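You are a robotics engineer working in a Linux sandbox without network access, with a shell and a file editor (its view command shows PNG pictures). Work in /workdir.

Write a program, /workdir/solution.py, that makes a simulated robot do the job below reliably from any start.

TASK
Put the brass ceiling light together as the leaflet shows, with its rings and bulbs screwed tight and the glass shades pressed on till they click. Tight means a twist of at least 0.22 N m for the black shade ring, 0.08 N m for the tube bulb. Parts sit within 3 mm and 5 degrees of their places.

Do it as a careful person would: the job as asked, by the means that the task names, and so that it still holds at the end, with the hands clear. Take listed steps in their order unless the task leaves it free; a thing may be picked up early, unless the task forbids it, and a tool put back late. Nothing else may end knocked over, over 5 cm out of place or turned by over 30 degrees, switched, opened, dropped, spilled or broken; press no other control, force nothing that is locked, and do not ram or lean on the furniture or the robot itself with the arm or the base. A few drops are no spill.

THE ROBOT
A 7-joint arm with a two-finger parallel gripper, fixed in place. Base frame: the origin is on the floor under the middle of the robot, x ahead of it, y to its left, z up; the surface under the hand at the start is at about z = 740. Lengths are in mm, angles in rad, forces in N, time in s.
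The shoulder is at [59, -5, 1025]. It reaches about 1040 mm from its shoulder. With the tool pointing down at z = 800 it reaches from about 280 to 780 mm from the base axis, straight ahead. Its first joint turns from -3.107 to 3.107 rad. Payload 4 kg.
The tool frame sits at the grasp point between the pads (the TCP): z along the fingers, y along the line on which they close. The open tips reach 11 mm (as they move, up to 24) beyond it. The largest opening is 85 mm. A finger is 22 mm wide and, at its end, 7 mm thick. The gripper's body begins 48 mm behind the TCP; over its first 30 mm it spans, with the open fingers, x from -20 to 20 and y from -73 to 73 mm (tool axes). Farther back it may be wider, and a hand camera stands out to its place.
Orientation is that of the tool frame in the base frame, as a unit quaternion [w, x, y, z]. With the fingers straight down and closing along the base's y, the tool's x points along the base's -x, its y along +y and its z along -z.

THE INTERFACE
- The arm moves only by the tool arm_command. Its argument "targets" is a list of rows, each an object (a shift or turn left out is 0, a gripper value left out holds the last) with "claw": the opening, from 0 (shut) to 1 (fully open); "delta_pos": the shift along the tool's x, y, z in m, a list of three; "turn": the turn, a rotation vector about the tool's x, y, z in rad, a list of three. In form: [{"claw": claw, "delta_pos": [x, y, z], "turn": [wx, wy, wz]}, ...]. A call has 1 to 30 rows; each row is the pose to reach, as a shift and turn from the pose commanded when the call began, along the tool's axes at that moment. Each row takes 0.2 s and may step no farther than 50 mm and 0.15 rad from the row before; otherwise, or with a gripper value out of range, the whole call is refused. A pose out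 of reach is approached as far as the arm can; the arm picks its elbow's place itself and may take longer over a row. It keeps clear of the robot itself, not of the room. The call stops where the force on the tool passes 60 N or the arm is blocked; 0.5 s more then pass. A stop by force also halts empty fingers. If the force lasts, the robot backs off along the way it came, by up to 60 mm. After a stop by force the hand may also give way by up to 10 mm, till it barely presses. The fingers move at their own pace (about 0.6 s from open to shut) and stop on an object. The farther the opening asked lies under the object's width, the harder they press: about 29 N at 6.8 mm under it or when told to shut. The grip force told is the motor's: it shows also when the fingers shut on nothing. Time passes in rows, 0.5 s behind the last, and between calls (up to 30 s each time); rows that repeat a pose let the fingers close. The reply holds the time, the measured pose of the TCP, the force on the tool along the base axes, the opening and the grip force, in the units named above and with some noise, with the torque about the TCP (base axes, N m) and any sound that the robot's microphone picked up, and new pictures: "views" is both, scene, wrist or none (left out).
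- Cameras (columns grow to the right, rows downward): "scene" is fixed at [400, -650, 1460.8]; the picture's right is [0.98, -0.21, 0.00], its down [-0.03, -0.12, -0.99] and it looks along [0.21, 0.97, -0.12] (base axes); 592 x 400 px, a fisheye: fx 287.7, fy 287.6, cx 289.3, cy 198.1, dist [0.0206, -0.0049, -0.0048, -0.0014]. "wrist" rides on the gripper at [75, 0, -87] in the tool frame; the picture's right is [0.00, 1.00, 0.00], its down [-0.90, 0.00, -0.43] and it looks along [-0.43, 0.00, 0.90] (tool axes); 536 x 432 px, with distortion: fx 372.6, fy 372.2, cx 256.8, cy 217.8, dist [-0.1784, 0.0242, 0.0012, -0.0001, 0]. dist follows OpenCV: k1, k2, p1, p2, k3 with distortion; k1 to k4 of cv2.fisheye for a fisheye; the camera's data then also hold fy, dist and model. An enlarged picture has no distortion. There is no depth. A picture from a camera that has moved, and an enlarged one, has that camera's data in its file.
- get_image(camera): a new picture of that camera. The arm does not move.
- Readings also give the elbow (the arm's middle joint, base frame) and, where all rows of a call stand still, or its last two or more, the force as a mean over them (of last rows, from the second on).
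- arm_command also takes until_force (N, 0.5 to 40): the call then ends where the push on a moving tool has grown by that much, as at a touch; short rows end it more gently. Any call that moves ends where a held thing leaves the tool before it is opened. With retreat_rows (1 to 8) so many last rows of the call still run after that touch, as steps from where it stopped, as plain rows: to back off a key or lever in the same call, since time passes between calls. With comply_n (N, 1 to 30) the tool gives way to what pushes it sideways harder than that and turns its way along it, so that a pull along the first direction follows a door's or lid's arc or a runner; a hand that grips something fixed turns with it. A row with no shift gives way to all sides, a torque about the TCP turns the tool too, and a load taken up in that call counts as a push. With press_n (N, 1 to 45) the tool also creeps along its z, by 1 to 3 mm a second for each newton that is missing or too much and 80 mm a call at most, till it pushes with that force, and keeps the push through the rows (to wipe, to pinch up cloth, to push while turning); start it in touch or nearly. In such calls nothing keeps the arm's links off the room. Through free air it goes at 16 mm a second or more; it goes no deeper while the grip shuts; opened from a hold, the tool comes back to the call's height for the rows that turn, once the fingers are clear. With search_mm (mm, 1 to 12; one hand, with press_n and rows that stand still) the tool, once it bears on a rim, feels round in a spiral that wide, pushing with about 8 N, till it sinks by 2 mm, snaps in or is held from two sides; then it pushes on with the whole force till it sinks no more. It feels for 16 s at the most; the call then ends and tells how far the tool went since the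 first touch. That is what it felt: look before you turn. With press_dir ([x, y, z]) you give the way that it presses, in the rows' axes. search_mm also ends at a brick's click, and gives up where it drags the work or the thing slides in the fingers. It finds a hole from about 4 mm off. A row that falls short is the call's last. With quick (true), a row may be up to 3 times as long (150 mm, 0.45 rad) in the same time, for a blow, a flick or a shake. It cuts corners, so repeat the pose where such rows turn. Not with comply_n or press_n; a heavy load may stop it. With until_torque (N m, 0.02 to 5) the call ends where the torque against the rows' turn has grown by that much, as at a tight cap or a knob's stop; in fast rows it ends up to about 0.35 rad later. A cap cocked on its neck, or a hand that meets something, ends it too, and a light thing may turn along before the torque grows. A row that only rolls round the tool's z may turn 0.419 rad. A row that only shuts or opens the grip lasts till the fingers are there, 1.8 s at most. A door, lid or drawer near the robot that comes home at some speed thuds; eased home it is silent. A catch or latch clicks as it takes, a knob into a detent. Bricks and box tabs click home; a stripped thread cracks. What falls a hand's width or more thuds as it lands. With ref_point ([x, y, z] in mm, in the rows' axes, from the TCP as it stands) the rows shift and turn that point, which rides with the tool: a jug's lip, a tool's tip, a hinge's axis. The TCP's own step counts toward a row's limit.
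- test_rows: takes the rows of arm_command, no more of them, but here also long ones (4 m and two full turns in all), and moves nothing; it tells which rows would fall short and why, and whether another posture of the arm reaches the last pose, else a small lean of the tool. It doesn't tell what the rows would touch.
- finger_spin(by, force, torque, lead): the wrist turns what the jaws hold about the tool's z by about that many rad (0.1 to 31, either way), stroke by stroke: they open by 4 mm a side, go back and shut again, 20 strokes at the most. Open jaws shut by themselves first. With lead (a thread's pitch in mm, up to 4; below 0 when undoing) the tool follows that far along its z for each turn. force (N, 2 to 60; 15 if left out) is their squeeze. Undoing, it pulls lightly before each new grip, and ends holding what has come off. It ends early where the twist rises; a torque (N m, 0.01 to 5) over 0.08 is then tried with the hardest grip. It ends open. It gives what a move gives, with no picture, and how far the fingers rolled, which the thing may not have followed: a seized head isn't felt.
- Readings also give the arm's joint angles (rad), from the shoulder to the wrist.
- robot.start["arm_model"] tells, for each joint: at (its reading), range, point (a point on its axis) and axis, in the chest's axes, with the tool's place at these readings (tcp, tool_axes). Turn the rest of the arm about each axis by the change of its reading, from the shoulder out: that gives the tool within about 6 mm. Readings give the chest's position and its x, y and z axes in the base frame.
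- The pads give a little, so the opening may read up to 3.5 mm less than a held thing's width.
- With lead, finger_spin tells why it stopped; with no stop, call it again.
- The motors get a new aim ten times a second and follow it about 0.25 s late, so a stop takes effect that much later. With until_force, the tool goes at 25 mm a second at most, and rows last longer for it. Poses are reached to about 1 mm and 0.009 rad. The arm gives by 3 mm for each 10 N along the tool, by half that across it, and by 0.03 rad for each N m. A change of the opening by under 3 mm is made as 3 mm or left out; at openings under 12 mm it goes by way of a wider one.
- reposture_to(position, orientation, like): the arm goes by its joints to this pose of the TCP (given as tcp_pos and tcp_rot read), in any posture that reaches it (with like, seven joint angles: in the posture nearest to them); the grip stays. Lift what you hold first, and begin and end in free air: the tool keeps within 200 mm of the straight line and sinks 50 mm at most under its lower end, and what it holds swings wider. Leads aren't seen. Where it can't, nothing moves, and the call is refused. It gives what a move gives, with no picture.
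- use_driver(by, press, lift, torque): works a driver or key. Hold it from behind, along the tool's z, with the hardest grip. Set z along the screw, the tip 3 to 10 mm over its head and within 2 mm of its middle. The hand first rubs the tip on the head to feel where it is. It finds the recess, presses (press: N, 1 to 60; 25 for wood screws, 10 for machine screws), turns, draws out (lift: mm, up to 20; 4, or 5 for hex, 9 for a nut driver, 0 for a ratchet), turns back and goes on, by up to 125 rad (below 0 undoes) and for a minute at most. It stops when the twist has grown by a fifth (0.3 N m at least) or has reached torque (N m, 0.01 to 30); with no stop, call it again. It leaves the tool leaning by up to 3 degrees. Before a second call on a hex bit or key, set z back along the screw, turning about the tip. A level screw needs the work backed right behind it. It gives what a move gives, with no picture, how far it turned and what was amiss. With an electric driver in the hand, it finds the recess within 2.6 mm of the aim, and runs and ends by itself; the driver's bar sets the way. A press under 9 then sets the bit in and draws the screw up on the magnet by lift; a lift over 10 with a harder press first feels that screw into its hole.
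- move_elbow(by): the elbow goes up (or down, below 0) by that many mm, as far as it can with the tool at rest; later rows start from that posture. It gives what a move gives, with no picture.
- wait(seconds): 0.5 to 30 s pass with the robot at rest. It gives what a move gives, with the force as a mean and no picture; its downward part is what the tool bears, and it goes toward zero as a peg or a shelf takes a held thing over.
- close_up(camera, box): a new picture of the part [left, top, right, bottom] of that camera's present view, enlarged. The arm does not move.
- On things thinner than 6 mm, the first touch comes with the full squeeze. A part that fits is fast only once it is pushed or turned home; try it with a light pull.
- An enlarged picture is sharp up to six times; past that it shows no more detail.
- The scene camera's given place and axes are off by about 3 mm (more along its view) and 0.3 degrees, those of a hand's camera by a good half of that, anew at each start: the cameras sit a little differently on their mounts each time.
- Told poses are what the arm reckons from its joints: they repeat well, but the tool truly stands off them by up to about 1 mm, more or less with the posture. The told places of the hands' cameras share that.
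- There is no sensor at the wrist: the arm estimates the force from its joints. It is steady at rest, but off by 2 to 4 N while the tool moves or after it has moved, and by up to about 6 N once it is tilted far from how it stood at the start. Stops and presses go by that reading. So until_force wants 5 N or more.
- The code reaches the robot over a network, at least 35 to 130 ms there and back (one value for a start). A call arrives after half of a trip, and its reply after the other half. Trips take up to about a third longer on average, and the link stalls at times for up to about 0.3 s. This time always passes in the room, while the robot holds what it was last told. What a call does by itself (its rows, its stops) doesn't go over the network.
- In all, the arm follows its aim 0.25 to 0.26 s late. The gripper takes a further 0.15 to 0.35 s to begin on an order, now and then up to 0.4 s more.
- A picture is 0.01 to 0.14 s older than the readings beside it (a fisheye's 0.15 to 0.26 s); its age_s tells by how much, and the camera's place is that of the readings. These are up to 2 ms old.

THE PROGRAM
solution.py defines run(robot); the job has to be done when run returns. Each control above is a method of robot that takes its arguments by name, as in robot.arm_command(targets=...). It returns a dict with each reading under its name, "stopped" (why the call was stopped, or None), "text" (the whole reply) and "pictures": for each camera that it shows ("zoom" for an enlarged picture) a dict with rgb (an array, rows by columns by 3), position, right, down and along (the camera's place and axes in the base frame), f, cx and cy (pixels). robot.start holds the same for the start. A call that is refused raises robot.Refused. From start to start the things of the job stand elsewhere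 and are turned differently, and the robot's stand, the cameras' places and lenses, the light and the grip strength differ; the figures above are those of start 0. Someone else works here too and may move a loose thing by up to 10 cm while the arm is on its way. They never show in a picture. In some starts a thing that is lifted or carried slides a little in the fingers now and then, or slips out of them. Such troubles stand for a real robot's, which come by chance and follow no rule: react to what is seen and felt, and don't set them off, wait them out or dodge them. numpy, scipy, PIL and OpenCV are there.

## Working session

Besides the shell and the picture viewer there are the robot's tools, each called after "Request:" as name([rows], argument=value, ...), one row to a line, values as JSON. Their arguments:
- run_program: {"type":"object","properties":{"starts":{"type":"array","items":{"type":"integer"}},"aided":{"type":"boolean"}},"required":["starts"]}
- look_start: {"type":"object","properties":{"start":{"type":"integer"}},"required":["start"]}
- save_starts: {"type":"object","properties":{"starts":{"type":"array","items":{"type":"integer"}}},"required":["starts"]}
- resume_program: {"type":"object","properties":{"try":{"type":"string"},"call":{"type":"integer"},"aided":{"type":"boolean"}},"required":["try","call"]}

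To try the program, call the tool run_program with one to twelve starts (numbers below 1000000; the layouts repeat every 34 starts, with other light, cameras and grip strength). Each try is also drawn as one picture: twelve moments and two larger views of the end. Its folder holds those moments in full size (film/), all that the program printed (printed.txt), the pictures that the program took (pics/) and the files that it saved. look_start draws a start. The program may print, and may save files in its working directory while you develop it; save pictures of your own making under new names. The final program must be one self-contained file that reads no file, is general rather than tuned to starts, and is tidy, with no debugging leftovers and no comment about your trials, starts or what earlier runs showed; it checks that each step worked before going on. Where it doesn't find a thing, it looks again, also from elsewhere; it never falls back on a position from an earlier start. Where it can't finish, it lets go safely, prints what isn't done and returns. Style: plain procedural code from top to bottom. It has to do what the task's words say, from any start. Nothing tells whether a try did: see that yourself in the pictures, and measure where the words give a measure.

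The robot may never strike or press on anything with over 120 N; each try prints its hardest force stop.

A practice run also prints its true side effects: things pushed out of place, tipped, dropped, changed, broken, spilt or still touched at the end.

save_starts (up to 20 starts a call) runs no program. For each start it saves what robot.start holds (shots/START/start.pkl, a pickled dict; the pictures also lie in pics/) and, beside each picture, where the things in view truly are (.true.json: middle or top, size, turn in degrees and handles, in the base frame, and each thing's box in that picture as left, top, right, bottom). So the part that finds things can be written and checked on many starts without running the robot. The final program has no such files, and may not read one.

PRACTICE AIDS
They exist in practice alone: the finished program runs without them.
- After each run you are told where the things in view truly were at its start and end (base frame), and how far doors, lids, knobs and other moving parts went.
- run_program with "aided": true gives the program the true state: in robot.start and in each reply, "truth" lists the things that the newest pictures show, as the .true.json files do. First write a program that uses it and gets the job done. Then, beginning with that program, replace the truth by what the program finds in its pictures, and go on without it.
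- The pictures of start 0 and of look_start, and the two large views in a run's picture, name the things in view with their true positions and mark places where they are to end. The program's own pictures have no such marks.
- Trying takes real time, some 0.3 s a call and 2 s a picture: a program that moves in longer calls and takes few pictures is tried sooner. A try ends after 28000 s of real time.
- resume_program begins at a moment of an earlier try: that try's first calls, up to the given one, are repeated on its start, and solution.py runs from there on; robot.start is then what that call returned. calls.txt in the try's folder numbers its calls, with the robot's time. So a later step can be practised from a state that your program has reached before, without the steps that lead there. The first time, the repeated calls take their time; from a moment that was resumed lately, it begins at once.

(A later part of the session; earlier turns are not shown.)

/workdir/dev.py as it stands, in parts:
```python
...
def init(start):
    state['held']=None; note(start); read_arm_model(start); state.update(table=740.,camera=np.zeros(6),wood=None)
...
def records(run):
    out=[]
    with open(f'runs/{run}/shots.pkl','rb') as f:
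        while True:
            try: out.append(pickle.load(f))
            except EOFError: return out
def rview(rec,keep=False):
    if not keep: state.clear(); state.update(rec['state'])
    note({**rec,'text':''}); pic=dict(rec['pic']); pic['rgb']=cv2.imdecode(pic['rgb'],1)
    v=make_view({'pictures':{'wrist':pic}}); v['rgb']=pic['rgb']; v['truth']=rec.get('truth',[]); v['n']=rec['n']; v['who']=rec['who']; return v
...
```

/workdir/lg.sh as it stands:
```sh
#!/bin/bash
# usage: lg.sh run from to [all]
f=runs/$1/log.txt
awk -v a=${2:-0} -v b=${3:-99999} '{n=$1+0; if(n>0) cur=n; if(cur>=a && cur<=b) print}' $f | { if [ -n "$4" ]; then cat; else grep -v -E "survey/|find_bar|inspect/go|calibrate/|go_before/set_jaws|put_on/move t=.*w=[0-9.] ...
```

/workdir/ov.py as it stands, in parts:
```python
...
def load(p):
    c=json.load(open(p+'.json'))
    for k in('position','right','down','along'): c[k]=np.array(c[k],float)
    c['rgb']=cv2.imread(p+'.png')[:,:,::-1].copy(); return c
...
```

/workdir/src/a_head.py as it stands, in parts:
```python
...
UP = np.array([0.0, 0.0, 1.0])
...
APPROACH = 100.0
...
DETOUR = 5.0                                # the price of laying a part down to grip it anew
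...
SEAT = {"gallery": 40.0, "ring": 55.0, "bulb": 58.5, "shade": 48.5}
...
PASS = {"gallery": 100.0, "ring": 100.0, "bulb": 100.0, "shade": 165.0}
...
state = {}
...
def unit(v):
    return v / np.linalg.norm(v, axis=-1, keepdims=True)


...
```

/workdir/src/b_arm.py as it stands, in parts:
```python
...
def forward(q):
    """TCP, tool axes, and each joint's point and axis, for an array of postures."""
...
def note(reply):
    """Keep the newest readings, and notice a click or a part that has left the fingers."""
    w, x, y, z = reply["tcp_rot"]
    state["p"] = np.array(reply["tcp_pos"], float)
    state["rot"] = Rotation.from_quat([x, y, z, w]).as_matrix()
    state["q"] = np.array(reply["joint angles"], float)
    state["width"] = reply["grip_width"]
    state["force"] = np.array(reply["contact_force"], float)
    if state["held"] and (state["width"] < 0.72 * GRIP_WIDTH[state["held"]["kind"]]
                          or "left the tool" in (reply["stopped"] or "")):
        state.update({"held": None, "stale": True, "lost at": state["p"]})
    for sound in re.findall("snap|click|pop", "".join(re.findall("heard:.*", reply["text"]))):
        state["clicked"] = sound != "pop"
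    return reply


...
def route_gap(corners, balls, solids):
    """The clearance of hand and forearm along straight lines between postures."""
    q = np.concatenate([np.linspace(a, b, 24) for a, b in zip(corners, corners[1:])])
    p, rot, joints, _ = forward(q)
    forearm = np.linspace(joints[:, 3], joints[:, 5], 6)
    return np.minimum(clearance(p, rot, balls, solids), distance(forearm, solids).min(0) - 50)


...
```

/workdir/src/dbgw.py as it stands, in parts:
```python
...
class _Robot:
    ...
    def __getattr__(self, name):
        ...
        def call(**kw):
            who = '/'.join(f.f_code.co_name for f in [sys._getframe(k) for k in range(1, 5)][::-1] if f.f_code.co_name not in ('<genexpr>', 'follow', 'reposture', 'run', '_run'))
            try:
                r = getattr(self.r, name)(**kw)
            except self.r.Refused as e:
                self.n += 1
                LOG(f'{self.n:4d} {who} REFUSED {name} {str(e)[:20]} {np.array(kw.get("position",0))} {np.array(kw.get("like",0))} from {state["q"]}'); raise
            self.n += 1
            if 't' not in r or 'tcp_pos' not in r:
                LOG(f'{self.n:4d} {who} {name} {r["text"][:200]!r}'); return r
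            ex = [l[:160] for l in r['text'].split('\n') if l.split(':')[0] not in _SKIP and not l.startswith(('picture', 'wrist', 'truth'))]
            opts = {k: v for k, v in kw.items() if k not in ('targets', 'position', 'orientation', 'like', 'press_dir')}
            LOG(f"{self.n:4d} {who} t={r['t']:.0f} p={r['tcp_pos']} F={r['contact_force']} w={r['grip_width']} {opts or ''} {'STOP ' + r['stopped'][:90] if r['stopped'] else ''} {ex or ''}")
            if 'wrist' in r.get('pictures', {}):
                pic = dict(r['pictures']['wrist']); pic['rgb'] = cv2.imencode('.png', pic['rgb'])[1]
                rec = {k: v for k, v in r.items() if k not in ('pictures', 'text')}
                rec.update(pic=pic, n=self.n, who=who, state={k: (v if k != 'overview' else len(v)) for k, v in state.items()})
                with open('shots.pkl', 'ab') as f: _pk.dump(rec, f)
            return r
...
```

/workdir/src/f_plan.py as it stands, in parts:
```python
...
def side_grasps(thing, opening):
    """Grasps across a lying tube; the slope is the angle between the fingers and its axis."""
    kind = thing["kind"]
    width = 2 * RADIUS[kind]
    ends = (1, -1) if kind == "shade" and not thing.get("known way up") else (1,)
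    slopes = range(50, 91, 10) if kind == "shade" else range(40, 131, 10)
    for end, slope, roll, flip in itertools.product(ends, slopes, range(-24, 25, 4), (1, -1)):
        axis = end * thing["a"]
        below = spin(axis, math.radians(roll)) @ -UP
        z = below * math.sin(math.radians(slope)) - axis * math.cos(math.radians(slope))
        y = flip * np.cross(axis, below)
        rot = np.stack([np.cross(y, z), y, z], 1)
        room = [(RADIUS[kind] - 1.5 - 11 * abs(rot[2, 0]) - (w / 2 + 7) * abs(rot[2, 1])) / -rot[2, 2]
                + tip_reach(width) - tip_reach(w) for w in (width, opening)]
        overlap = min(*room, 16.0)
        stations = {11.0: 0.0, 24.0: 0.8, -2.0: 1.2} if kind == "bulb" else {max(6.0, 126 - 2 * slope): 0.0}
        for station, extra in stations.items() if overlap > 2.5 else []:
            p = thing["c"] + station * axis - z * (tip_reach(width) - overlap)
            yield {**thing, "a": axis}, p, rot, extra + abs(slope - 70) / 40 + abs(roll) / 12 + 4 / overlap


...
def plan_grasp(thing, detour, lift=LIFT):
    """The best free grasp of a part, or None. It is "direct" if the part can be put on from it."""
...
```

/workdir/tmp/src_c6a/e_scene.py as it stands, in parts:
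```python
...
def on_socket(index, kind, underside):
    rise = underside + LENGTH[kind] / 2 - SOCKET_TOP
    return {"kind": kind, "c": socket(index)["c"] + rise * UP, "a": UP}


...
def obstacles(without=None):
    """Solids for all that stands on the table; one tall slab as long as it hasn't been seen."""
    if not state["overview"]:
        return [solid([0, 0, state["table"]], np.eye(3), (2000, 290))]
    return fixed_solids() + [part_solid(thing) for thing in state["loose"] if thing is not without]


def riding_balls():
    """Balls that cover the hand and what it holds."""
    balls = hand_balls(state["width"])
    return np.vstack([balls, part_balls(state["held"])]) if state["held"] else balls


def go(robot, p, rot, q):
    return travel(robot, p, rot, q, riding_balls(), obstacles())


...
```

```bash
cd /workdir && W=150 ./lg.sh 030_start360 270 540 | grep -v "check_bar\|measure_seat/inspect\|set_jaws\|pick/look"
```

```text
 277 put_on/move t=1169 p=[628.7, 120.1, 882.8] F=[-3.6, 0.7, 0.8] w=57.1 uf7 
 278 put_on/move t=1172 p=[629.2, 120.5, 856.5] F=[-3.6, 3.2, 3.2] w=57.1 uf7 TOUCH r12
underside shade 49.9 (0, 0)
 280 put_on/let_go/move t=1174 p=[576.1, 138.3, 878.1] F=[-2.6, 0.4, 2.0] w=75.7 
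 288 press/reach_around/move t=1191 p=[631.4, 118.7, 888.5] F=[-0.3, 0.1, 0.9] w=82.5 uf8 
 290 press t=1195 p=[632.5, 119.5, 888.8] F=[-4.5, 1.0, 15.4] w=56.8 {'press_n': 15} 
 291 press t=1197 p=[634.4, 119.7, 881.5] F=[-2.8, 2.4, 21.7] w=56.4 {'press_n': 25} 
 292 press t=1199 p=[634.5, 119.9, 880.3] F=[-7.9, 0.2, 32.6] w=56.4 {'press_n': 32} 
 293 press t=1201 p=[634.5, 119.9, 880.0] F=[-10.6, -0.3, 38.0] w=56.4 {'press_n': 38} 
 294 press t=1204 p=[633.8, 119.2, 880.3] F=[2.5, 2.3, 1.8] w=56.4 {'press_n': 2} 
 296 press/move t=1206 p=[631.8, 118.3, 953.1] F=[1.2, 1.8, 0.4] w=85.2 
seat shade 47.2 0.6 0.77
 306 REFUSED reposture_to it found no way ther [560.99 181.87 986.92] [ 0.93 0.95 0. 2.16 -1.26 -1.67 -0.3 ] from [ 0.76 0.74 0.03 1.93 -0.93 -0.92 -0
 310 take_off/lift/grip/move t=1241 p=[631.9, 118.6, 836.5] F=[-3.4, -1.1, 1.8] w=78.4 uf8 
 312 take_off/lift/move t=1248 p=[631.5, 119.1, 953.3] F=[-3.5, -1.1, -0.5] w=57.1 uf12 
 320 put_on/move t=1271 p=[631.6, 118.4, 887.7] F=[-3.8, -1.1, 0.8] w=57.1 uf7 
 321 put_on/move t=1274 p=[632.0, 119.0, 863.0] F=[-1.3, -0.2, 2.3] w=57.1 uf7 TOUCH r12
underside shade 51.2 (0, 0)
 323 put_on/let_go/move t=1276 p=[578.7, 149.4, 863.2] F=[-3.2, 0.5, 2.0] w=75.1 
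 329 press/reach_around/move t=1290 p=[632.6, 117.9, 888.1] F=[0.6, 0.8, 1.6] w=82.5 uf8 
 331 press t=1294 p=[633.4, 119.0, 888.0] F=[-2.4, 0.6, 14.1] w=56.8 {'press_n': 15} 
 332 press t=1297 p=[634.7, 119.7, 880.5] F=[-5.2, 0.7, 22.0] w=56.8 {'press_n': 25} ['mean force: [-4.48, 0.89, 20.33]', 'heard: snap']
 333 press t=1299 p=[633.8, 119.7, 880.5] F=[-1.1, 1.8, 2.2] w=56.4 {'press_n': 2} 
 335 press/move t=1302 p=[632.8, 117.9, 953.2] F=[-1.2, 0.4, 1.5] w=85.2 
seat shade 48.2 0.62 0.8
 345 pick/lift/grip/move t=1325 p=[499.7, -61.1, 772.2] F=[0.2, 0.1, 1.2] w=78.4 uf8 
 347 pick/lift/move t=1331 p=[499.8, -61.7, 852.9] F=[1.3, -1.0, -0.5] w=57.1 uf12 
 353 put_on/move t=1350 p=[629.7, 236.7, 883.8] F=[-2.7, 0.1, 0.7] w=57.1 uf7 
 354 put_on/move t=1353 p=[630.5, 236.0, 856.0] F=[-2.1, 1.2, 2.2] w=57.1 uf7 TOUCH r13
underside shade 48.9 (0, 0)
 356 put_on/let_go/move t=1355 p=[593.8, 278.2, 876.8] F=[-2.7, -0.7, 2.7] w=75.7 
 362 press/reach_around/move t=1371 p=[631.6, 233.7, 888.2] F=[-0.8, 2.3, 1.1] w=82.5 uf8 
 364 press t=1375 p=[633.1, 234.1, 888.2] F=[-3.4, 0.8, 15.0] w=57.1 {'press_n': 15} 
 365 press t=1377 p=[634.2, 234.7, 882.1] F=[-3.1, 0.5, 22.7] w=57.1 {'press_n': 25} 
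 366 press t=1379 p=[634.5, 234.9, 878.7] F=[-5.4, -0.6, 32.2] w=57.6 {'press_n': 32} 
 367 press t=1381 p=[634.6, 234.9, 878.7] F=[-8.0, -1.6, 39.4] w=57.6 {'press_n': 38} 
 368 press t=1384 p=[632.9, 233.8, 878.7] F=[3.5, 2.2, 1.7] w=57.6 {'press_n': 2} 
 370 press/move t=1387 p=[631.6, 233.4, 953.3] F=[0.4, 0.8, 1.5] w=85.2 
seat shade 46.1 0.58 0.75
 381 REFUSED reposture_to it found no way ther [577.45 323.64 911.02] [ 1.05 1.19 0. 1.83 -1.19 -1.65 -0.21] from [ 0.86 0.93 0.04 1.72 -0.89 -0.99 -0
 383 REFUSED reposture_to it found no way ther [577.45 323.64 911.02] [ 1.05 1.19 0. 1.83 -1.19 -1.65 -0.21] from [ 0.96 1.05 0.04 1.78 -1.04 -1.31 -0
 384 move t=1413 p=[577.0, 324.8, 910.7] F=[-2.6, -1.2, -1.0] w=78.4 
 386 take_off/lift/grip/move t=1419 p=[631.9, 234.2, 837.7] F=[-2.9, -0.8, 0.1] w=78.4 uf8 
 388 take_off/lift/move t=1426 p=[631.9, 234.2, 954.2] F=[-1.0, -2.2, -1.2] w=57.1 uf12 
 389 go/travel REFUSED reposture_to it found no way ther [631.9 233.67 975.85] [ 0.91 1.05 0. 1.47 -1.6 -1.59 -2.53] from [ 0.91 0.96 0.14 2.06 -0.97 
 393 put_on/move t=1443 p=[632.5, 234.5, 887.4] F=[-2.5, -0.3, 0.1] w=57.1 uf7 
 394 put_on/move t=1446 p=[632.7, 234.2, 861.8] F=[-2.9, -0.8, 3.5] w=57.1 uf7 TOUCH r11
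underside shade 50.9 (0, 0)
 396 put_on/let_go/move t=1448 p=[585.7, 271.6, 862.2] F=[-2.4, -0.4, 1.9] w=75.7 
 404 press/reach_around/move t=1468 p=[632.4, 233.5, 888.5] F=[1.6, 1.8, 2.0] w=82.5 uf8 
 406 press t=1472 p=[633.6, 234.5, 888.4] F=[-0.6, 0.6, 15.6] w=57.6 {'press_n': 15} 
 407 press t=1474 p=[634.1, 234.8, 883.2] F=[-3.6, -0.1, 22.7] w=57.6 {'press_n': 25} ['mean force: [-3.38, -0.09, 21.35]', 'heard: snap']
 408 press t=1476 p=[633.6, 234.6, 882.9] F=[2.8, 3.2, 1.6] w=57.6 {'press_n': 2} 
 410 press/move t=1479 p=[631.3, 233.7, 953.1] F=[-0.3, 0.9, 0.3] w=84.8 
seat shade 48.4 0.61 0.78
 421 pick/lift/grip/move t=1505 p=[684.2, 488.1, 771.9] F=[-0.1, -0.7, 0.0] w=78.0 uf8 
 423 pick/lift/move t=1510 p=[684.5, 488.6, 852.3] F=[-0.4, -0.8, -0.8] w=56.4 uf12 
 425 REFUSED reposture_to it found no way ther [ 750.06 263.06 1049.85] [ 0.03 0.82 -0.02 1.02 -1.02 1.13 0.49] from [ 0.55 1.1 -0.03 0.27 -0.29 1.16 
 431 put_on/move t=1533 p=[630.0, 0.8, 883.2] F=[-0.6, -0.9, -3.9] w=56.4 uf7 
 432 put_on/move t=1536 p=[629.4, 1.1, 857.2] F=[-1.1, -2.1, -1.4] w=56.4 uf7 TOUCH r12
underside shade 50.1 (0, 0)
 434 put_on/let_go/move t=1538 p=[585.4, -35.8, 878.2] F=[-0.7, -1.4, -1.2] w=74.8 
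 440 press/reach_around/move t=1554 p=[632.1, 3.9, 887.6] F=[-1.4, 1.1, 1.5] w=82.8 uf8 
 442 press t=1558 p=[632.7, 4.0, 887.8] F=[-4.2, 1.1, 14.6] w=57.1 {'press_n': 15} 
 443 press t=1560 p=[633.7, 4.1, 882.8] F=[-4.9, 1.5, 21.8] w=57.1 {'press_n': 25} 
 444 press t=1563 p=[634.6, 4.5, 878.9] F=[-6.3, -1.3, 31.7] w=57.6 {'press_n': 32} 
 445 press t=1565 p=[634.8, 4.4, 878.4] F=[-9.2, -0.6, 37.5] w=58.0 {'press_n': 38} 
 446 press t=1567 p=[633.1, 4.0, 878.5] F=[1.8, 0.3, 1.4] w=58.0 {'press_n': 2} 
 448 press/move t=1570 p=[632.3, 3.8, 953.4] F=[0.0, 0.5, 0.4] w=84.8 
seat shade 46.9 0.51 0.75
 465 take_off/lift/grip/move t=1622 p=[632.0, 3.3, 836.9] F=[-0.3, -1.6, -0.2] w=78.0 uf8 
 467 take_off/lift/move t=1629 p=[629.9, 4.5, 952.8] F=[-0.7, -1.3, -4.8] w=55.9 uf12 
 468 take_off/lift/move t=1636 p=[628.4, 9.2, 863.2] F=[-0.2, -0.6, -2.1] w=55.9 uf7 
 469 take_off/lift/move t=1638 p=[627.9, 10.2, 853.1] F=[-0.8, -0.5, 0.4] w=55.9 uf7 TOUCH r6
 471 take_off/lift/let_go/move t=1640 p=[576.7, -20.3, 853.9] F=[0.7, -4.1, -2.0] w=75.7 
 479 press/reach_around/move t=1661 p=[630.9, 3.0, 886.6] F=[-0.1, 1.8, 0.7] w=82.8 uf8 
 481 press t=1665 p=[629.5, 2.6, 887.8] F=[-6.6, 0.8, 15.2] w=58.8 {'press_n': 15} 
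 482 press t=1667 p=[629.2, 2.9, 885.3] F=[-9.5, 1.1, 24.3] w=58.8 {'press_n': 25} 
 483 press t=1669 p=[629.2, 2.6, 881.8] F=[-11.8, 1.7, 31.7] w=58.8 {'press_n': 32} 
 484 press t=1671 p=[631.7, 2.6, 878.8] F=[-8.9, 0.3, 36.3] w=61.5 {'press_n': 38} 
 485 press t=1674 p=[628.8, 2.6, 880.8] F=[-3.2, 2.6, 2.4] w=58.8 {'press_n': 2} 
 487 press/move t=1677 p=[631.9, 3.0, 952.4] F=[-0.7, 0.8, -1.2] w=85.2 
seat shade 46.1 0.56 0.72
 497 take_off/lift/grip/move t=1704 p=[619.1, 14.2, 836.1] F=[0.8, -3.7, -3.9] w=78.4 uf8 
 499 take_off/lift/move t=1711 p=[619.0, 14.7, 953.1] F=[1.9, -1.9, -6.3] w=56.8 uf12 
 501 travel REFUSED reposture_to it found no way ther [ 621.39 12.74 1024.41] [-0.55 0.93 0. 1.53 -1.4 1.68 -0.57] from [-0.75 1.07 -0.41 1.38 -1.06 1
 506 put_on/move t=1731 p=[619.8, 13.9, 888.5] F=[0.2, -2.1, -6.4] w=56.8 uf7 
 507 put_on/move t=1734 p=[619.7, 14.2, 863.6] F=[1.4, -2.1, -4.0] w=56.8 uf7 TOUCH r12
underside shade 51.3 (0, 0)
 509 put_on/let_go/move t=1736 p=[598.3, -42.1, 862.6] F=[0.2, -2.3, -3.4] w=75.1 
 515 press/reach_around/move t=1749 p=[619.6, 13.9, 888.4] F=[-0.9, 1.3, 1.6] w=82.5 uf8 
 517 press t=1753 p=[620.4, 14.4, 887.7] F=[-3.6, 1.4, 15.1] w=57.1 {'press_n': 15} 
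 518 press t=1755 p=[621.8, 15.1, 881.3] F=[-4.3, 2.4, 21.7] w=57.1 {'press_n': 25} ['mean force: [-4.71, 1.85, 20.97]', 'heard: snap']
 519 press t=1758 p=[621.3, 15.3, 881.0] F=[2.4, 3.3, 1.9] w=57.1 {'press_n': 2} 
 521 press/move t=1760 p=[619.4, 14.3, 953.4] F=[-2.0, 0.1, 0.8] w=85.2 
seat shade 48.6 0.62 0.77
cpu 71.876043686
```

```bash
cd /workdir && W=200 ./lg.sh 030_start360 448 472 all; ls runs/030_start360/film; W=200 ./lg.sh 030_start366 95 182 all | grep -E "screw|underside|seat|put_on/move"
```

```text
 448 press/move t=1570 p=[632.3, 3.8, 953.4] F=[0.0, 0.5, 0.4] w=84.8 
 449 go/travel t=1576 p=[506.5, 18.7, 1066.4] F=[0.0, 1.3, 0.9] w=84.8 
 450 measure_seat/inspect/look t=1576 p=[506.6, 18.6, 1066.2] F=[0.1, 1.3, 0.9] w=84.8 
seat shade 46.9 0.51 0.75
 451 go/travel t=1580 p=[601.1, 118.9, 1057.9] F=[-1.2, 0.8, 0.9] w=84.8 
 452 check_bar/inspect/look t=1581 p=[600.9, 118.7, 1058.0] F=[-1.3, 0.9, 0.9] w=84.8 
 453 lift/grip/go_before/set_jaws t=1584 p=[600.9, 118.7, 1058.0] F=[-1.3, 0.9, 0.9] w=78.0 
 454 travel t=1585 p=[656.5, 131.1, 1220.9] F=[-1.6, 0.2, 0.6] w=78.0 
 455 t=1588 p=[820.5, -71.3, 1103.0] F=[-2.4, 2.6, 2.6] w=78.0 
 456 t=1591 p=[852.2, -180.7, 973.6] F=[-2.5, 0.3, 2.0] w=78.0 
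 457 t=1594 p=[767.6, -161.2, 862.4] F=[-1.7, 0.0, -0.7] w=78.0 
 458 t=1604 p=[610.4, -108.5, 887.0] F=[0.3, -2.7, -1.7] w=78.0 
 459 travel t=1606 p=[548.6, -265.2, 865.9] F=[-2.0, 0.1, -1.4] w=78.0 
 460 t=1609 p=[408.4, -329.3, 1316.2] F=[0.2, -2.8, -2.2] w=78.0 
 461 t=1611 p=[492.3, -93.4, 1344.0] F=[-0.6, -1.9, -0.6] w=78.0 
 462 t=1614 p=[590.4, -36.8, 1051.7] F=[-0.3, -1.0, -2.2] w=78.0 
 463 t=1616 p=[557.7, -59.0, 875.9] F=[-0.1, -2.7, -1.3] w=78.0 
 464 go/travel t=1617 p=[544.8, -46.9, 836.5] F=[-0.1, -1.7, -2.2] w=78.0 
 465 take_off/lift/grip/move t=1622 p=[632.0, 3.3, 836.9] F=[-0.3, -1.6, -0.2] w=78.0 uf8 
 466 take_off/lift/grip/set_jaws t=1624 p=[628.4, 10.9, 836.8] F=[-5.8, 7.0, 1.4] w=58.5 
 467 take_off/lift/move t=1629 p=[629.9, 4.5, 952.8] F=[-0.7, -1.3, -4.8] w=55.9 uf12 
 468 take_off/lift/move t=1636 p=[628.4, 9.2, 863.2] F=[-0.2, -0.6, -2.1] w=55.9 uf7 
 469 take_off/lift/move t=1638 p=[627.9, 10.2, 853.1] F=[-0.8, -0.5, 0.4] w=55.9 uf7 TOUCH r6
 470 take_off/lift/let_go/set_jaws t=1639 p=[627.9, 10.1, 853.2] F=[-0.5, -0.4, -0.3] w=75.7 
 471 take_off/lift/let_go/move t=1640 p=[576.7, -20.3, 853.9] F=[0.7, -4.1, -2.0] w=75.7 
 472 press/reach_around/set_jaws t=1641 p=[576.8, -20.0, 853.7] F=[0.4, -3.9, -2.0] w=82.8 
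00_0s.png
01_30s.png
02_97s.png
03_128s.png
04_182s.png
05_234s.png
06_464s.png
07_648s.png
08_987s.png
09_1276s.png
10_1661s.png
11_1772s.png
 103 put_on/move t=232 p=[511.0, -58.1, 864.2] F=[2.7, 1.6, 0.1] w=40.8 
 104 put_on/move t=235 p=[511.3, -58.4, 840.6] F=[-0.1, 1.7, -0.8] w=40.8 uf7 TOUCH r10
underside ring 76.7 (0, 0)
 105 put_on/move t=236 p=[511.4, -57.5, 844.2] F=[-1.2, 0.3, -2.0] w=40.8 
 106 put_on/move t=236 p=[513.1, -57.8, 844.5] F=[0.3, 0.0, -3.0] w=40.8 
 107 put_on/move t=237 p=[513.4, -57.8, 841.9] F=[-0.9, -0.2, -1.5] w=40.8 uf7 TOUCH r3
underside ring 78.0 (2.5, 0)
 108 put_on/move t=238 p=[513.9, -57.9, 846.4] F=[-0.4, -1.8, -2.0] w=40.8 
 109 put_on/move t=239 p=[508.2, -59.0, 845.4] F=[-0.1, 0.5, -1.4] w=40.8 
 110 put_on/move t=241 p=[508.4, -57.9, 826.3] F=[-0.4, 1.1, -0.5] w=40.8 uf7 TOUCH r8
underside ring 62.4 (-2.5, 0)
 113 screw/reach_around/set_jaws t=244 p=[508.6, -58.7, 887.0] F=[0.9, 1.4, -1.8] w=65.5 
 115 screw/reach_around/move t=256 p=[511.4, -58.0, 827.1] F=[-0.3, 0.8, -0.4] w=65.5 uf8 
 116 screw t=320 p=[510.2, -57.9, 821.5] F=[0.1, 1.7, 0.8] w=60.8 {'by': 31, 'force': 20, 'torque': 0.3, 'lead': 3.0} ['mean force: [0.01, 1.63, 0.83]', 'fingers rolled: 16.232', 'strokes: 6']
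 117 screw t=347 p=[510.0, -57.4, 820.5] F=[-0.6, 0.1, 2.3] w=60.8 {'by': 31, 'force': 20, 'torque': 0.3, 'lead': 3.0} STOP the twist at the wrist rose to the torque asked for ['mean force: [-0.63, 0.
 118 screw/set_jaws t=348 p=[510.0, -57.5, 820.5] F=[-0.6, 0.1, 2.4] w=65.5 
 119 screw/move t=350 p=[512.0, -57.2, 892.4] F=[-1.5, 0.6, -0.4] w=65.5 
 121 measure_seat/inspect/look t=353 p=[472.0, -46.7, 943.9] F=[-0.6, 0.4, -0.9] w=65.5 
seat ring 52.9 0.77 0.78
 136 put_on/move t=382 p=[518.1, 57.1, 863.9] F=[-0.9, 1.0, 0.0] w=42.0 
 137 put_on/move t=385 p=[518.0, 58.0, 827.0] F=[-3.7, 2.3, 0.5] w=42.0 uf7 TOUCH r14
underside ring 62.9 (0, 0)
 140 screw/reach_around/set_jaws t=388 p=[518.5, 57.0, 887.1] F=[-0.7, 1.1, -0.8] w=65.5 
 142 screw/reach_around/move t=400 p=[517.7, 56.7, 827.5] F=[-1.5, -1.1, -0.2] w=65.5 uf8 
 143 screw t=466 p=[517.5, 57.2, 821.4] F=[-0.6, 1.6, 1.4] w=61.6 {'by': 31, 'force': 20, 'torque': 0.3, 'lead': 3.0} ['mean force: [-0.75, 1.49, 1.3]', 'fingers rolled: 16.232', 'strokes: 6']
 144 screw t=493 p=[517.4, 57.3, 821.1] F=[-1.7, -0.8, 2.4] w=61.6 {'by': 31, 'force': 20, 'torque': 0.3, 'lead': 3.0} STOP the twist at the wrist rose to the torque asked for ['mean force: [-1.79, -0
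 145 screw/set_jaws t=494 p=[517.4, 57.3, 821.1] F=[-1.7, -0.8, 2.4] w=65.5 
 146 screw/move t=495 p=[517.5, 56.5, 893.0] F=[-0.3, 1.1, -1.0] w=65.5 
 148 measure_seat/inspect/look t=499 p=[477.2, 56.8, 943.4] F=[-1.4, 0.9, -0.8] w=65.5 
seat ring 53.2 0.76 0.68
 164 put_on/move t=529 p=[505.5, -173.3, 863.5] F=[0.7, 1.7, 0.4] w=41.2 
 165 put_on/move t=532 p=[505.3, -173.0, 828.8] F=[-2.2, 2.0, -0.8] w=40.8 uf7 TOUCH r14
underside ring 64.7 (0, 0)
 168 screw/reach_around/set_jaws t=535 p=[505.7, -172.4, 889.2] F=[0.2, 0.2, 0.9] w=65.5 
 170 screw/reach_around/move t=544 p=[505.5, -172.6, 826.7] F=[1.0, -0.4, 0.0] w=65.5 uf8 
 171 screw t=609 p=[504.7, -173.5, 819.7] F=[0.1, 1.3, 0.4] w=60.8 {'by': 31, 'force': 20, 'torque': 0.3, 'lead': 3.0} ['mean force: [0.0, 1.25, 0.29]', 'fingers rolled: 16.232', 'strokes: 6']
 172 screw t=646 p=[505.1, -173.3, 819.0] F=[-2.5, 1.4, 0.2] w=60.8 {'by': 31, 'force': 20, 'torque': 0.3, 'lead': 3.0} STOP the twist at the wrist rose to the torque asked for ['mean force: [-2.17, 1
 173 screw/set_jaws t=647 p=[505.1, -173.3, 819.0] F=[-2.5, 1.4, 0.2] w=65.5 
 174 screw/move t=648 p=[506.1, -172.8, 892.8] F=[-1.1, -1.3, 0.0] w=65.5 
 176 measure_seat/inspect/look t=652 p=[546.0, -182.0, 943.7] F=[1.2, -2.7, -0.5] w=65.5 
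seat ring 55.9 0.73 0.85
```

```bash
cd /workdir && cat > tmp/c7.py <<'E'
exec(open('dev.py').read())
run,n,index=sys.argv[1],int(sys.argv[2]),int(sys.argv[3])
r=[r for r in records(run) if r['n']==n][0]
v=rview(r); state['overview']=[v]
print(state['stacks'],state['bar'],state['q'])
del state["stacks"][index]["shade"]
thing = {**on_socket(index, "shade", SEAT["shade"]), "a": -UP, "known way up": True}
state["loose"].append(thing)
plan = plan_grasp(thing, DETOUR, PASS["shade"] - SEAT["shade"])
print(plan)
if plan:
    class R:
        class Refused(Exception): pass
        def reposture_to(s,position,orientation,like):
            print('  ->',np.round(position),np.array(like), route_gap([state['q'],np.array(like)],riding_balls(),obstacles()).min().round())
            return {'tcp_pos':position,'tcp_rot':orientation,'joint angles':like,'grip_width':78,'contact_force':[0,0,0],'stopped':None,'text':''}
    state['width']=78
    print(go(R(),plan["p"] - APPROACH * plan["rot"][:, 2], plan["rot"], plan["q"]))
E
python3 tmp/c7.py 030_start360 452 0; python3 tmp/c7.py 030_start369 581 1; grep -n "check_bar/inspect/look" runs/030_start369/log.txt | tail -5 | cut -c1-100
```

```text
[{'gallery': 40.0, 'ring': 55.0, 'bulb': 58.5, 'shade': np.float64(46.875999999999976)}, {'gallery': 40.0, 'ring': 55.0, 'bulb': 58.5, 'shade': 48.5}, {'gallery': 40.0, 'ring': 55.0, 'bulb': 58.5, 'shade': 48.5}] {'c': array([632.22, 118.56, 740.03]), 'yaw': 1.5709275362443096} [ 0.22  0.46  0.01  1.23 -0.01  1.28  0.52]
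{'thing': {'kind': 'shade', 'c': array([632.23,   3.56, 848.53]), 'a': array([-0., -0., -1.]), 'known way up': True}, 'part': {'kind': 'shade', 'c': array([632.23,   3.56, 848.53]), 'a': array([-0., -0., -1.]), 'known way up': True}, 'p': array([632.23,   3.56, 836.53]), 'rot': array([[ 0.  ,  0.51,  0.86],
       [ 0.  , -0.86,  0.51],
       [ 1.  ,  0.  , -0.  ]]), 'q': array([-0.75,  1.31,  0.  ,  2.18,  1.3 , -1.67,  0.34]), 'opening': 78.0, 'lift': 116.5, 'price': np.float64(3.881736496905136), 'direct': np.True_}
  -> [ 656.  131. 1221.] [ 0.22  0.36  0.01  0.98 -0.01  1.28  0.52] 136.0
  -> [ 820.  -71. 1103.] [-0.02  0.58  0.01  1.22  0.32  0.54  0.47] 157.0
  -> [ 853. -180.  974.] [-0.26  0.79  0.01  1.45  0.65 -0.2   0.43] 144.0
  -> [ 769. -160.  863.] [-0.51  1.    0.    1.69  0.97 -0.93  0.38] 82.0
  -> [ 611. -108.  888.] [-0.75  1.21  0.    1.93  1.3  -1.67  0.34] 40.0
  -> [546. -47. 837.] [-0.75  1.31  0.    2.18  1.3  -1.67  0.34] 24.0
True
[{'gallery': 40.0, 'ring': 55.0, 'bulb': 58.5, 'shade': 48.5}, {'gallery': 40.0, 'ring': 55.0, 'bulb': 58.5, 'shade': np.float64(44.69200000000001)}, {'gallery': 40.0, 'ring': 55.0, 'bulb': 58.5, 'shade': 48.5}] {'c': array([513.21,  47.03, 739.71]), 'yaw': 1.5781868029853723} [ 0.1   0.16 -0.02  1.66  0.01  1.15  0.51]
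None
514: 486 fasten/check_bar/inspect/look t=1609 p=[482.3, 50.6, 1057.2] F=[1.5, -1.7, 0.4] w=85.2 {'vi
611: 581 fasten/check_bar/inspect/look t=1826 p=[481.5, 50.5, 1057.9] F=[1.5, -0.7, 0.1] w=85.2 {'vi
627: 596 fasten/check_bar/inspect/look t=1859 p=[543.4, 56.6, 1057.6] F=[-0.3, 0.0, 1.6] w=85.2 {'vi
643: 611 fasten/check_bar/inspect/look t=1899 p=[482.1, 50.6, 1057.8] F=[0.4, -2.0, 0.8] w=85.2 {'vi
659: 626 fasten/check_bar/inspect/look t=1931 p=[543.7, 56.8, 1057.8] F=[1.1, 0.0, 2.2] w=85.2 {'vie
```

```bash
cd /workdir && cat > tmp/c8.py <<'E'
exec(open('dev.py').read())
init(pickle.load(open('shots/0/start.pkl','rb')))
print(state['arm']['range'].T)
for f in sorted(glob.glob(f'runs/{sys.argv[1]}_*/log.txt')):
    lt=None; L=open(f).read().split('\n'); calls={int(l.split()[0]):l.split()[-1] for l in open(f.replace('log','calls'))}
    for l in L:
        m=re.search(r'REFUSED.*\[(.*)\] \[(.*)\] from \[(.*)\]',l)
        if m:
            p,q,q0=[np.array(x.split(),float) for x in m.groups()]
            P=forward(np.linspace(q0,q,20))[0]; u=unit(P[-1]-P[0]); d=P-P[0]
            print(f[9:17],l.split()[0],q0,'->',q,'sink',round(min(P[0,2],P[-1,2])-P[:,2].min()),'dev',round(np.linalg.norm(d-np.outer(d@u,u),axis=1).max()),'z',p[2].round())
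        m=re.search(r'^ *(\d+) +(\S*) +t=(\d+) p=(\[.*?\])',l)
        if m:
            t=int(m[3])
            if lt is not None and t-lt>=8 and m[2] in('','travel','go/travel'): print(f[9:17],'   slow',t-lt,l[:70],'from',lp)
            lt=t; lp=m[4]
E
python3 tmp/c8.py 030 | grep -v "slow .* go/travel"
```

```text
[[-3.05 -2.2  -3.05  0.03 -3.05 -2.04 -3.05]
 [ 1.55  2.2   3.05  2.53  3.05  2.04  3.05]]
start357 192 [ 0.76  0.33  0.07  2.15  0.55  0.65 -2.04] -> [0.77 0.72 0.   2.1  1.42 1.25 0.23] sink 5 dev 48 z 936.0
start357    slow 9  216 travel t=830 p=[594.5, 90.5, 952.9] F=[0.6, -0.6, -0.9] w=45.1    from [553.8, 20.8, 1057.4]
start357    slow 8  217 travel t=838 p=[597.1, 175.2, 865.5] F=[0.3, 0.0, -1.0] w=45.1    from [594.5, 90.5, 952.9]
start357    slow 9  404 travel t=1445 p=[574.1, 217.6, 1068.2] F=[-0.2, 1.9, -2.1] w=57.4 from [474.6, 428.1, 990.7]
start358 192 [ 0.35  0.85  0.54  0.82  1.88 -0.8   0.18] -> [ 0.24  0.73  0.37  1.02  1.25 -0.25  0.05] sink 0 dev 33 z 1249.0
start358 195 [ 0.24  0.73  0.37  1.02  1.26 -0.25  0.04] -> [ 0.13  0.61  0.19  1.22  0.64  0.31 -0.08] sink 0 dev 36 z 1146.0
start359 287 [ 0.61  1.08  0.28  0.59  1.97 -0.37  0.23] -> [0.51 0.91 0.23 0.74 1.27 0.2  0.16] sink 0 dev 38 z 1232.0
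start359 446 [ 1.28  1.02  0.19  1.41  1.21  1.62 -2.51] -> [1.17 0.97 0.   1.42 1.33 1.75 0.63] sink 0 dev 0 z 1024.0
start359    slow 10  481 travel t=1660 p=[573.4, 40.1, 1048.3] F=[-0.6, -1.2, -3.0] w=57.1 from [602.3, -159.6, 979.4]
start360 306 [ 0.76  0.74  0.03  1.93 -0.93 -0.92 -0.13] -> [ 0.93  0.95  0.    2.16 -1.26 -1.67 -0.3 ] sink 7 dev 22 z 987.0
start360 381 [ 0.86  0.93  0.04  1.72 -0.89 -0.99 -0.19] -> [ 1.05  1.19  0.    1.83 -1.19 -1.65 -0.21] sink 3 dev 14 z 911.0
start360 383 [ 0.96  1.05  0.04  1.78 -1.04 -1.31 -0.21] -> [ 1.05  1.19  0.    1.83 -1.19 -1.65 -0.21] sink 1 dev 3 z 911.0
start360 389 [ 0.91  0.96  0.14  2.06 -0.97 -1.41  0.03] -> [ 0.91  1.05  0.    1.47 -1.6  -1.59 -2.53] sink 0 dev 14 z 976.0
start360 425 [ 0.55  1.1  -0.03  0.27 -0.29  1.16  1.46] -> [ 0.03  0.82 -0.02  1.02 -1.02  1.13  0.49] sink 9 dev 17 z 1050.0
start360    slow 10  458  t=1604 p=[610.4, -108.5, 887.0] F=[0.3, -2.7, -1.7] w=78.0    from [767.6, -161.2, 862.4]
start360 501 [-0.75  1.07 -0.41  1.38 -1.06  1.49  2.43] -> [-0.55  0.93  0.    1.53 -1.4   1.68 -0.57] sink 0 dev 6 z 1024.0
start362 285 [ 0.29  0.5  -0.07  2.09 -1.5   0.53 -0.77] -> [ 0.4   0.42 -0.03  1.98 -1.77 -0.24  0.13] sink 0 dev 25 z 945.0
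start362 399 [ 0.55  0.39  0.13  1.85 -1.56 -0.67  0.04] -> [ 0.11  0.38  0.09  1.87 -1.65  0.06 -0.01] sink 1 dev 7 z 1029.0
start363    slow 8  336 travel t=1264 p=[591.1, 268.2, 1098.2] F=[-1.1, -0.5, -0.2] w=82. from [517.7, 360.1, 953.6]
start363 360 [ 1.21  0.96  0.2   1.59  1.15  1.61 -2.62] -> [0.96 0.78 0.   2.25 1.66 1.57 0.01] sink 0 dev 10 z 1013.0
start363 526 [ 1.21  0.96  0.2   1.59  1.16  1.61 -2.62] -> [1.13 0.82 0.   1.94 1.48 1.59 0.29] sink 0 dev 5 z 1017.0
start365 397 [-1.16  1.04 -0.46  1.54 -1.02  1.44  2.52] -> [-0.92  0.87  0.    1.73 -1.37  1.66 -0.43] sink 0 dev 9 z 1019.0
start366 223 [ 0.75  1.03  0.24  1.18  1.9  -0.04  0.12] -> [0.73 1.01 0.12 1.34 1.42 0.78 0.33] sink 0 dev 33 z 875.0
start366    slow 8  247  t=977 p=[487.2, -65.8, 993.0] F=[-0.1, 2.8, -1.6] w=45.1    from [539.3, -69.7, 1106.9]
start366    slow 9  248  t=986 p=[376.4, -51.9, 896.6] F=[-1.1, 1.6, -0.8] w=45.1    from [487.2, -65.8, 993.0]
start366    slow 8  298 travel t=1180 p=[619.4, 67.5, 1092.9] F=[-0.8, 1.3, -2.2] w=82.3  from [580.1, 183.3, 944.3]
start366    slow 9  425 travel t=1467 p=[683.9, 22.0, 1233.9] F=[-1.9, 0.2, -3.8] w=56.9  from [503.0, -369.1, 981.2]
start366    slow 8  429 travel t=1479 p=[459.1, -326.2, 903.0] F=[-0.6, 2.0, -2.5] w=56.9 from [626.1, 19.4, 1126.3]
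start366 446 [-1.1   0.48 -0.02  1.94 -1.68  0.57 -0.9 ] -> [-0.63  0.14  0.    1.96 -1.34  0.8   2.21] sink 0 dev 36 z 1131.0
start372 312 [ 0.76  0.74  0.02  1.91 -0.96 -0.92 -0.07] -> [ 0.92  0.95  0.    2.14 -1.25 -1.67 -0.29] sink 7 dev 22 z 989.0
start372 422 [ 0.84  0.93  0.03  1.7  -0.88 -0.99 -0.16] -> [ 1.03  1.18  0.    1.82 -1.18 -1.65 -0.2 ] sink 3 dev 14 z 913.0
start372 424 [ 0.95  1.06  0.03  1.76 -1.04 -1.31 -0.18] -> [ 1.03  1.18  0.    1.82 -1.18 -1.65 -0.2 ] sink 1 dev 3 z 913.0
start373 324 [ 1.16  0.74  0.    1.96 -0.96 -0.93 -0.4 ] -> [ 1.35  0.96  0.    2.18 -1.29 -1.67 -0.34] sink 6 dev 23 z 981.0
start373 452 [ 1.1   0.94 -0.19  1.72 -1.2  -1.59  0.42] -> [ 1.23  1.08  0.    1.11 -1.7  -1.71 -2.3 ] sink 0 dev 12 z 1034.0
```

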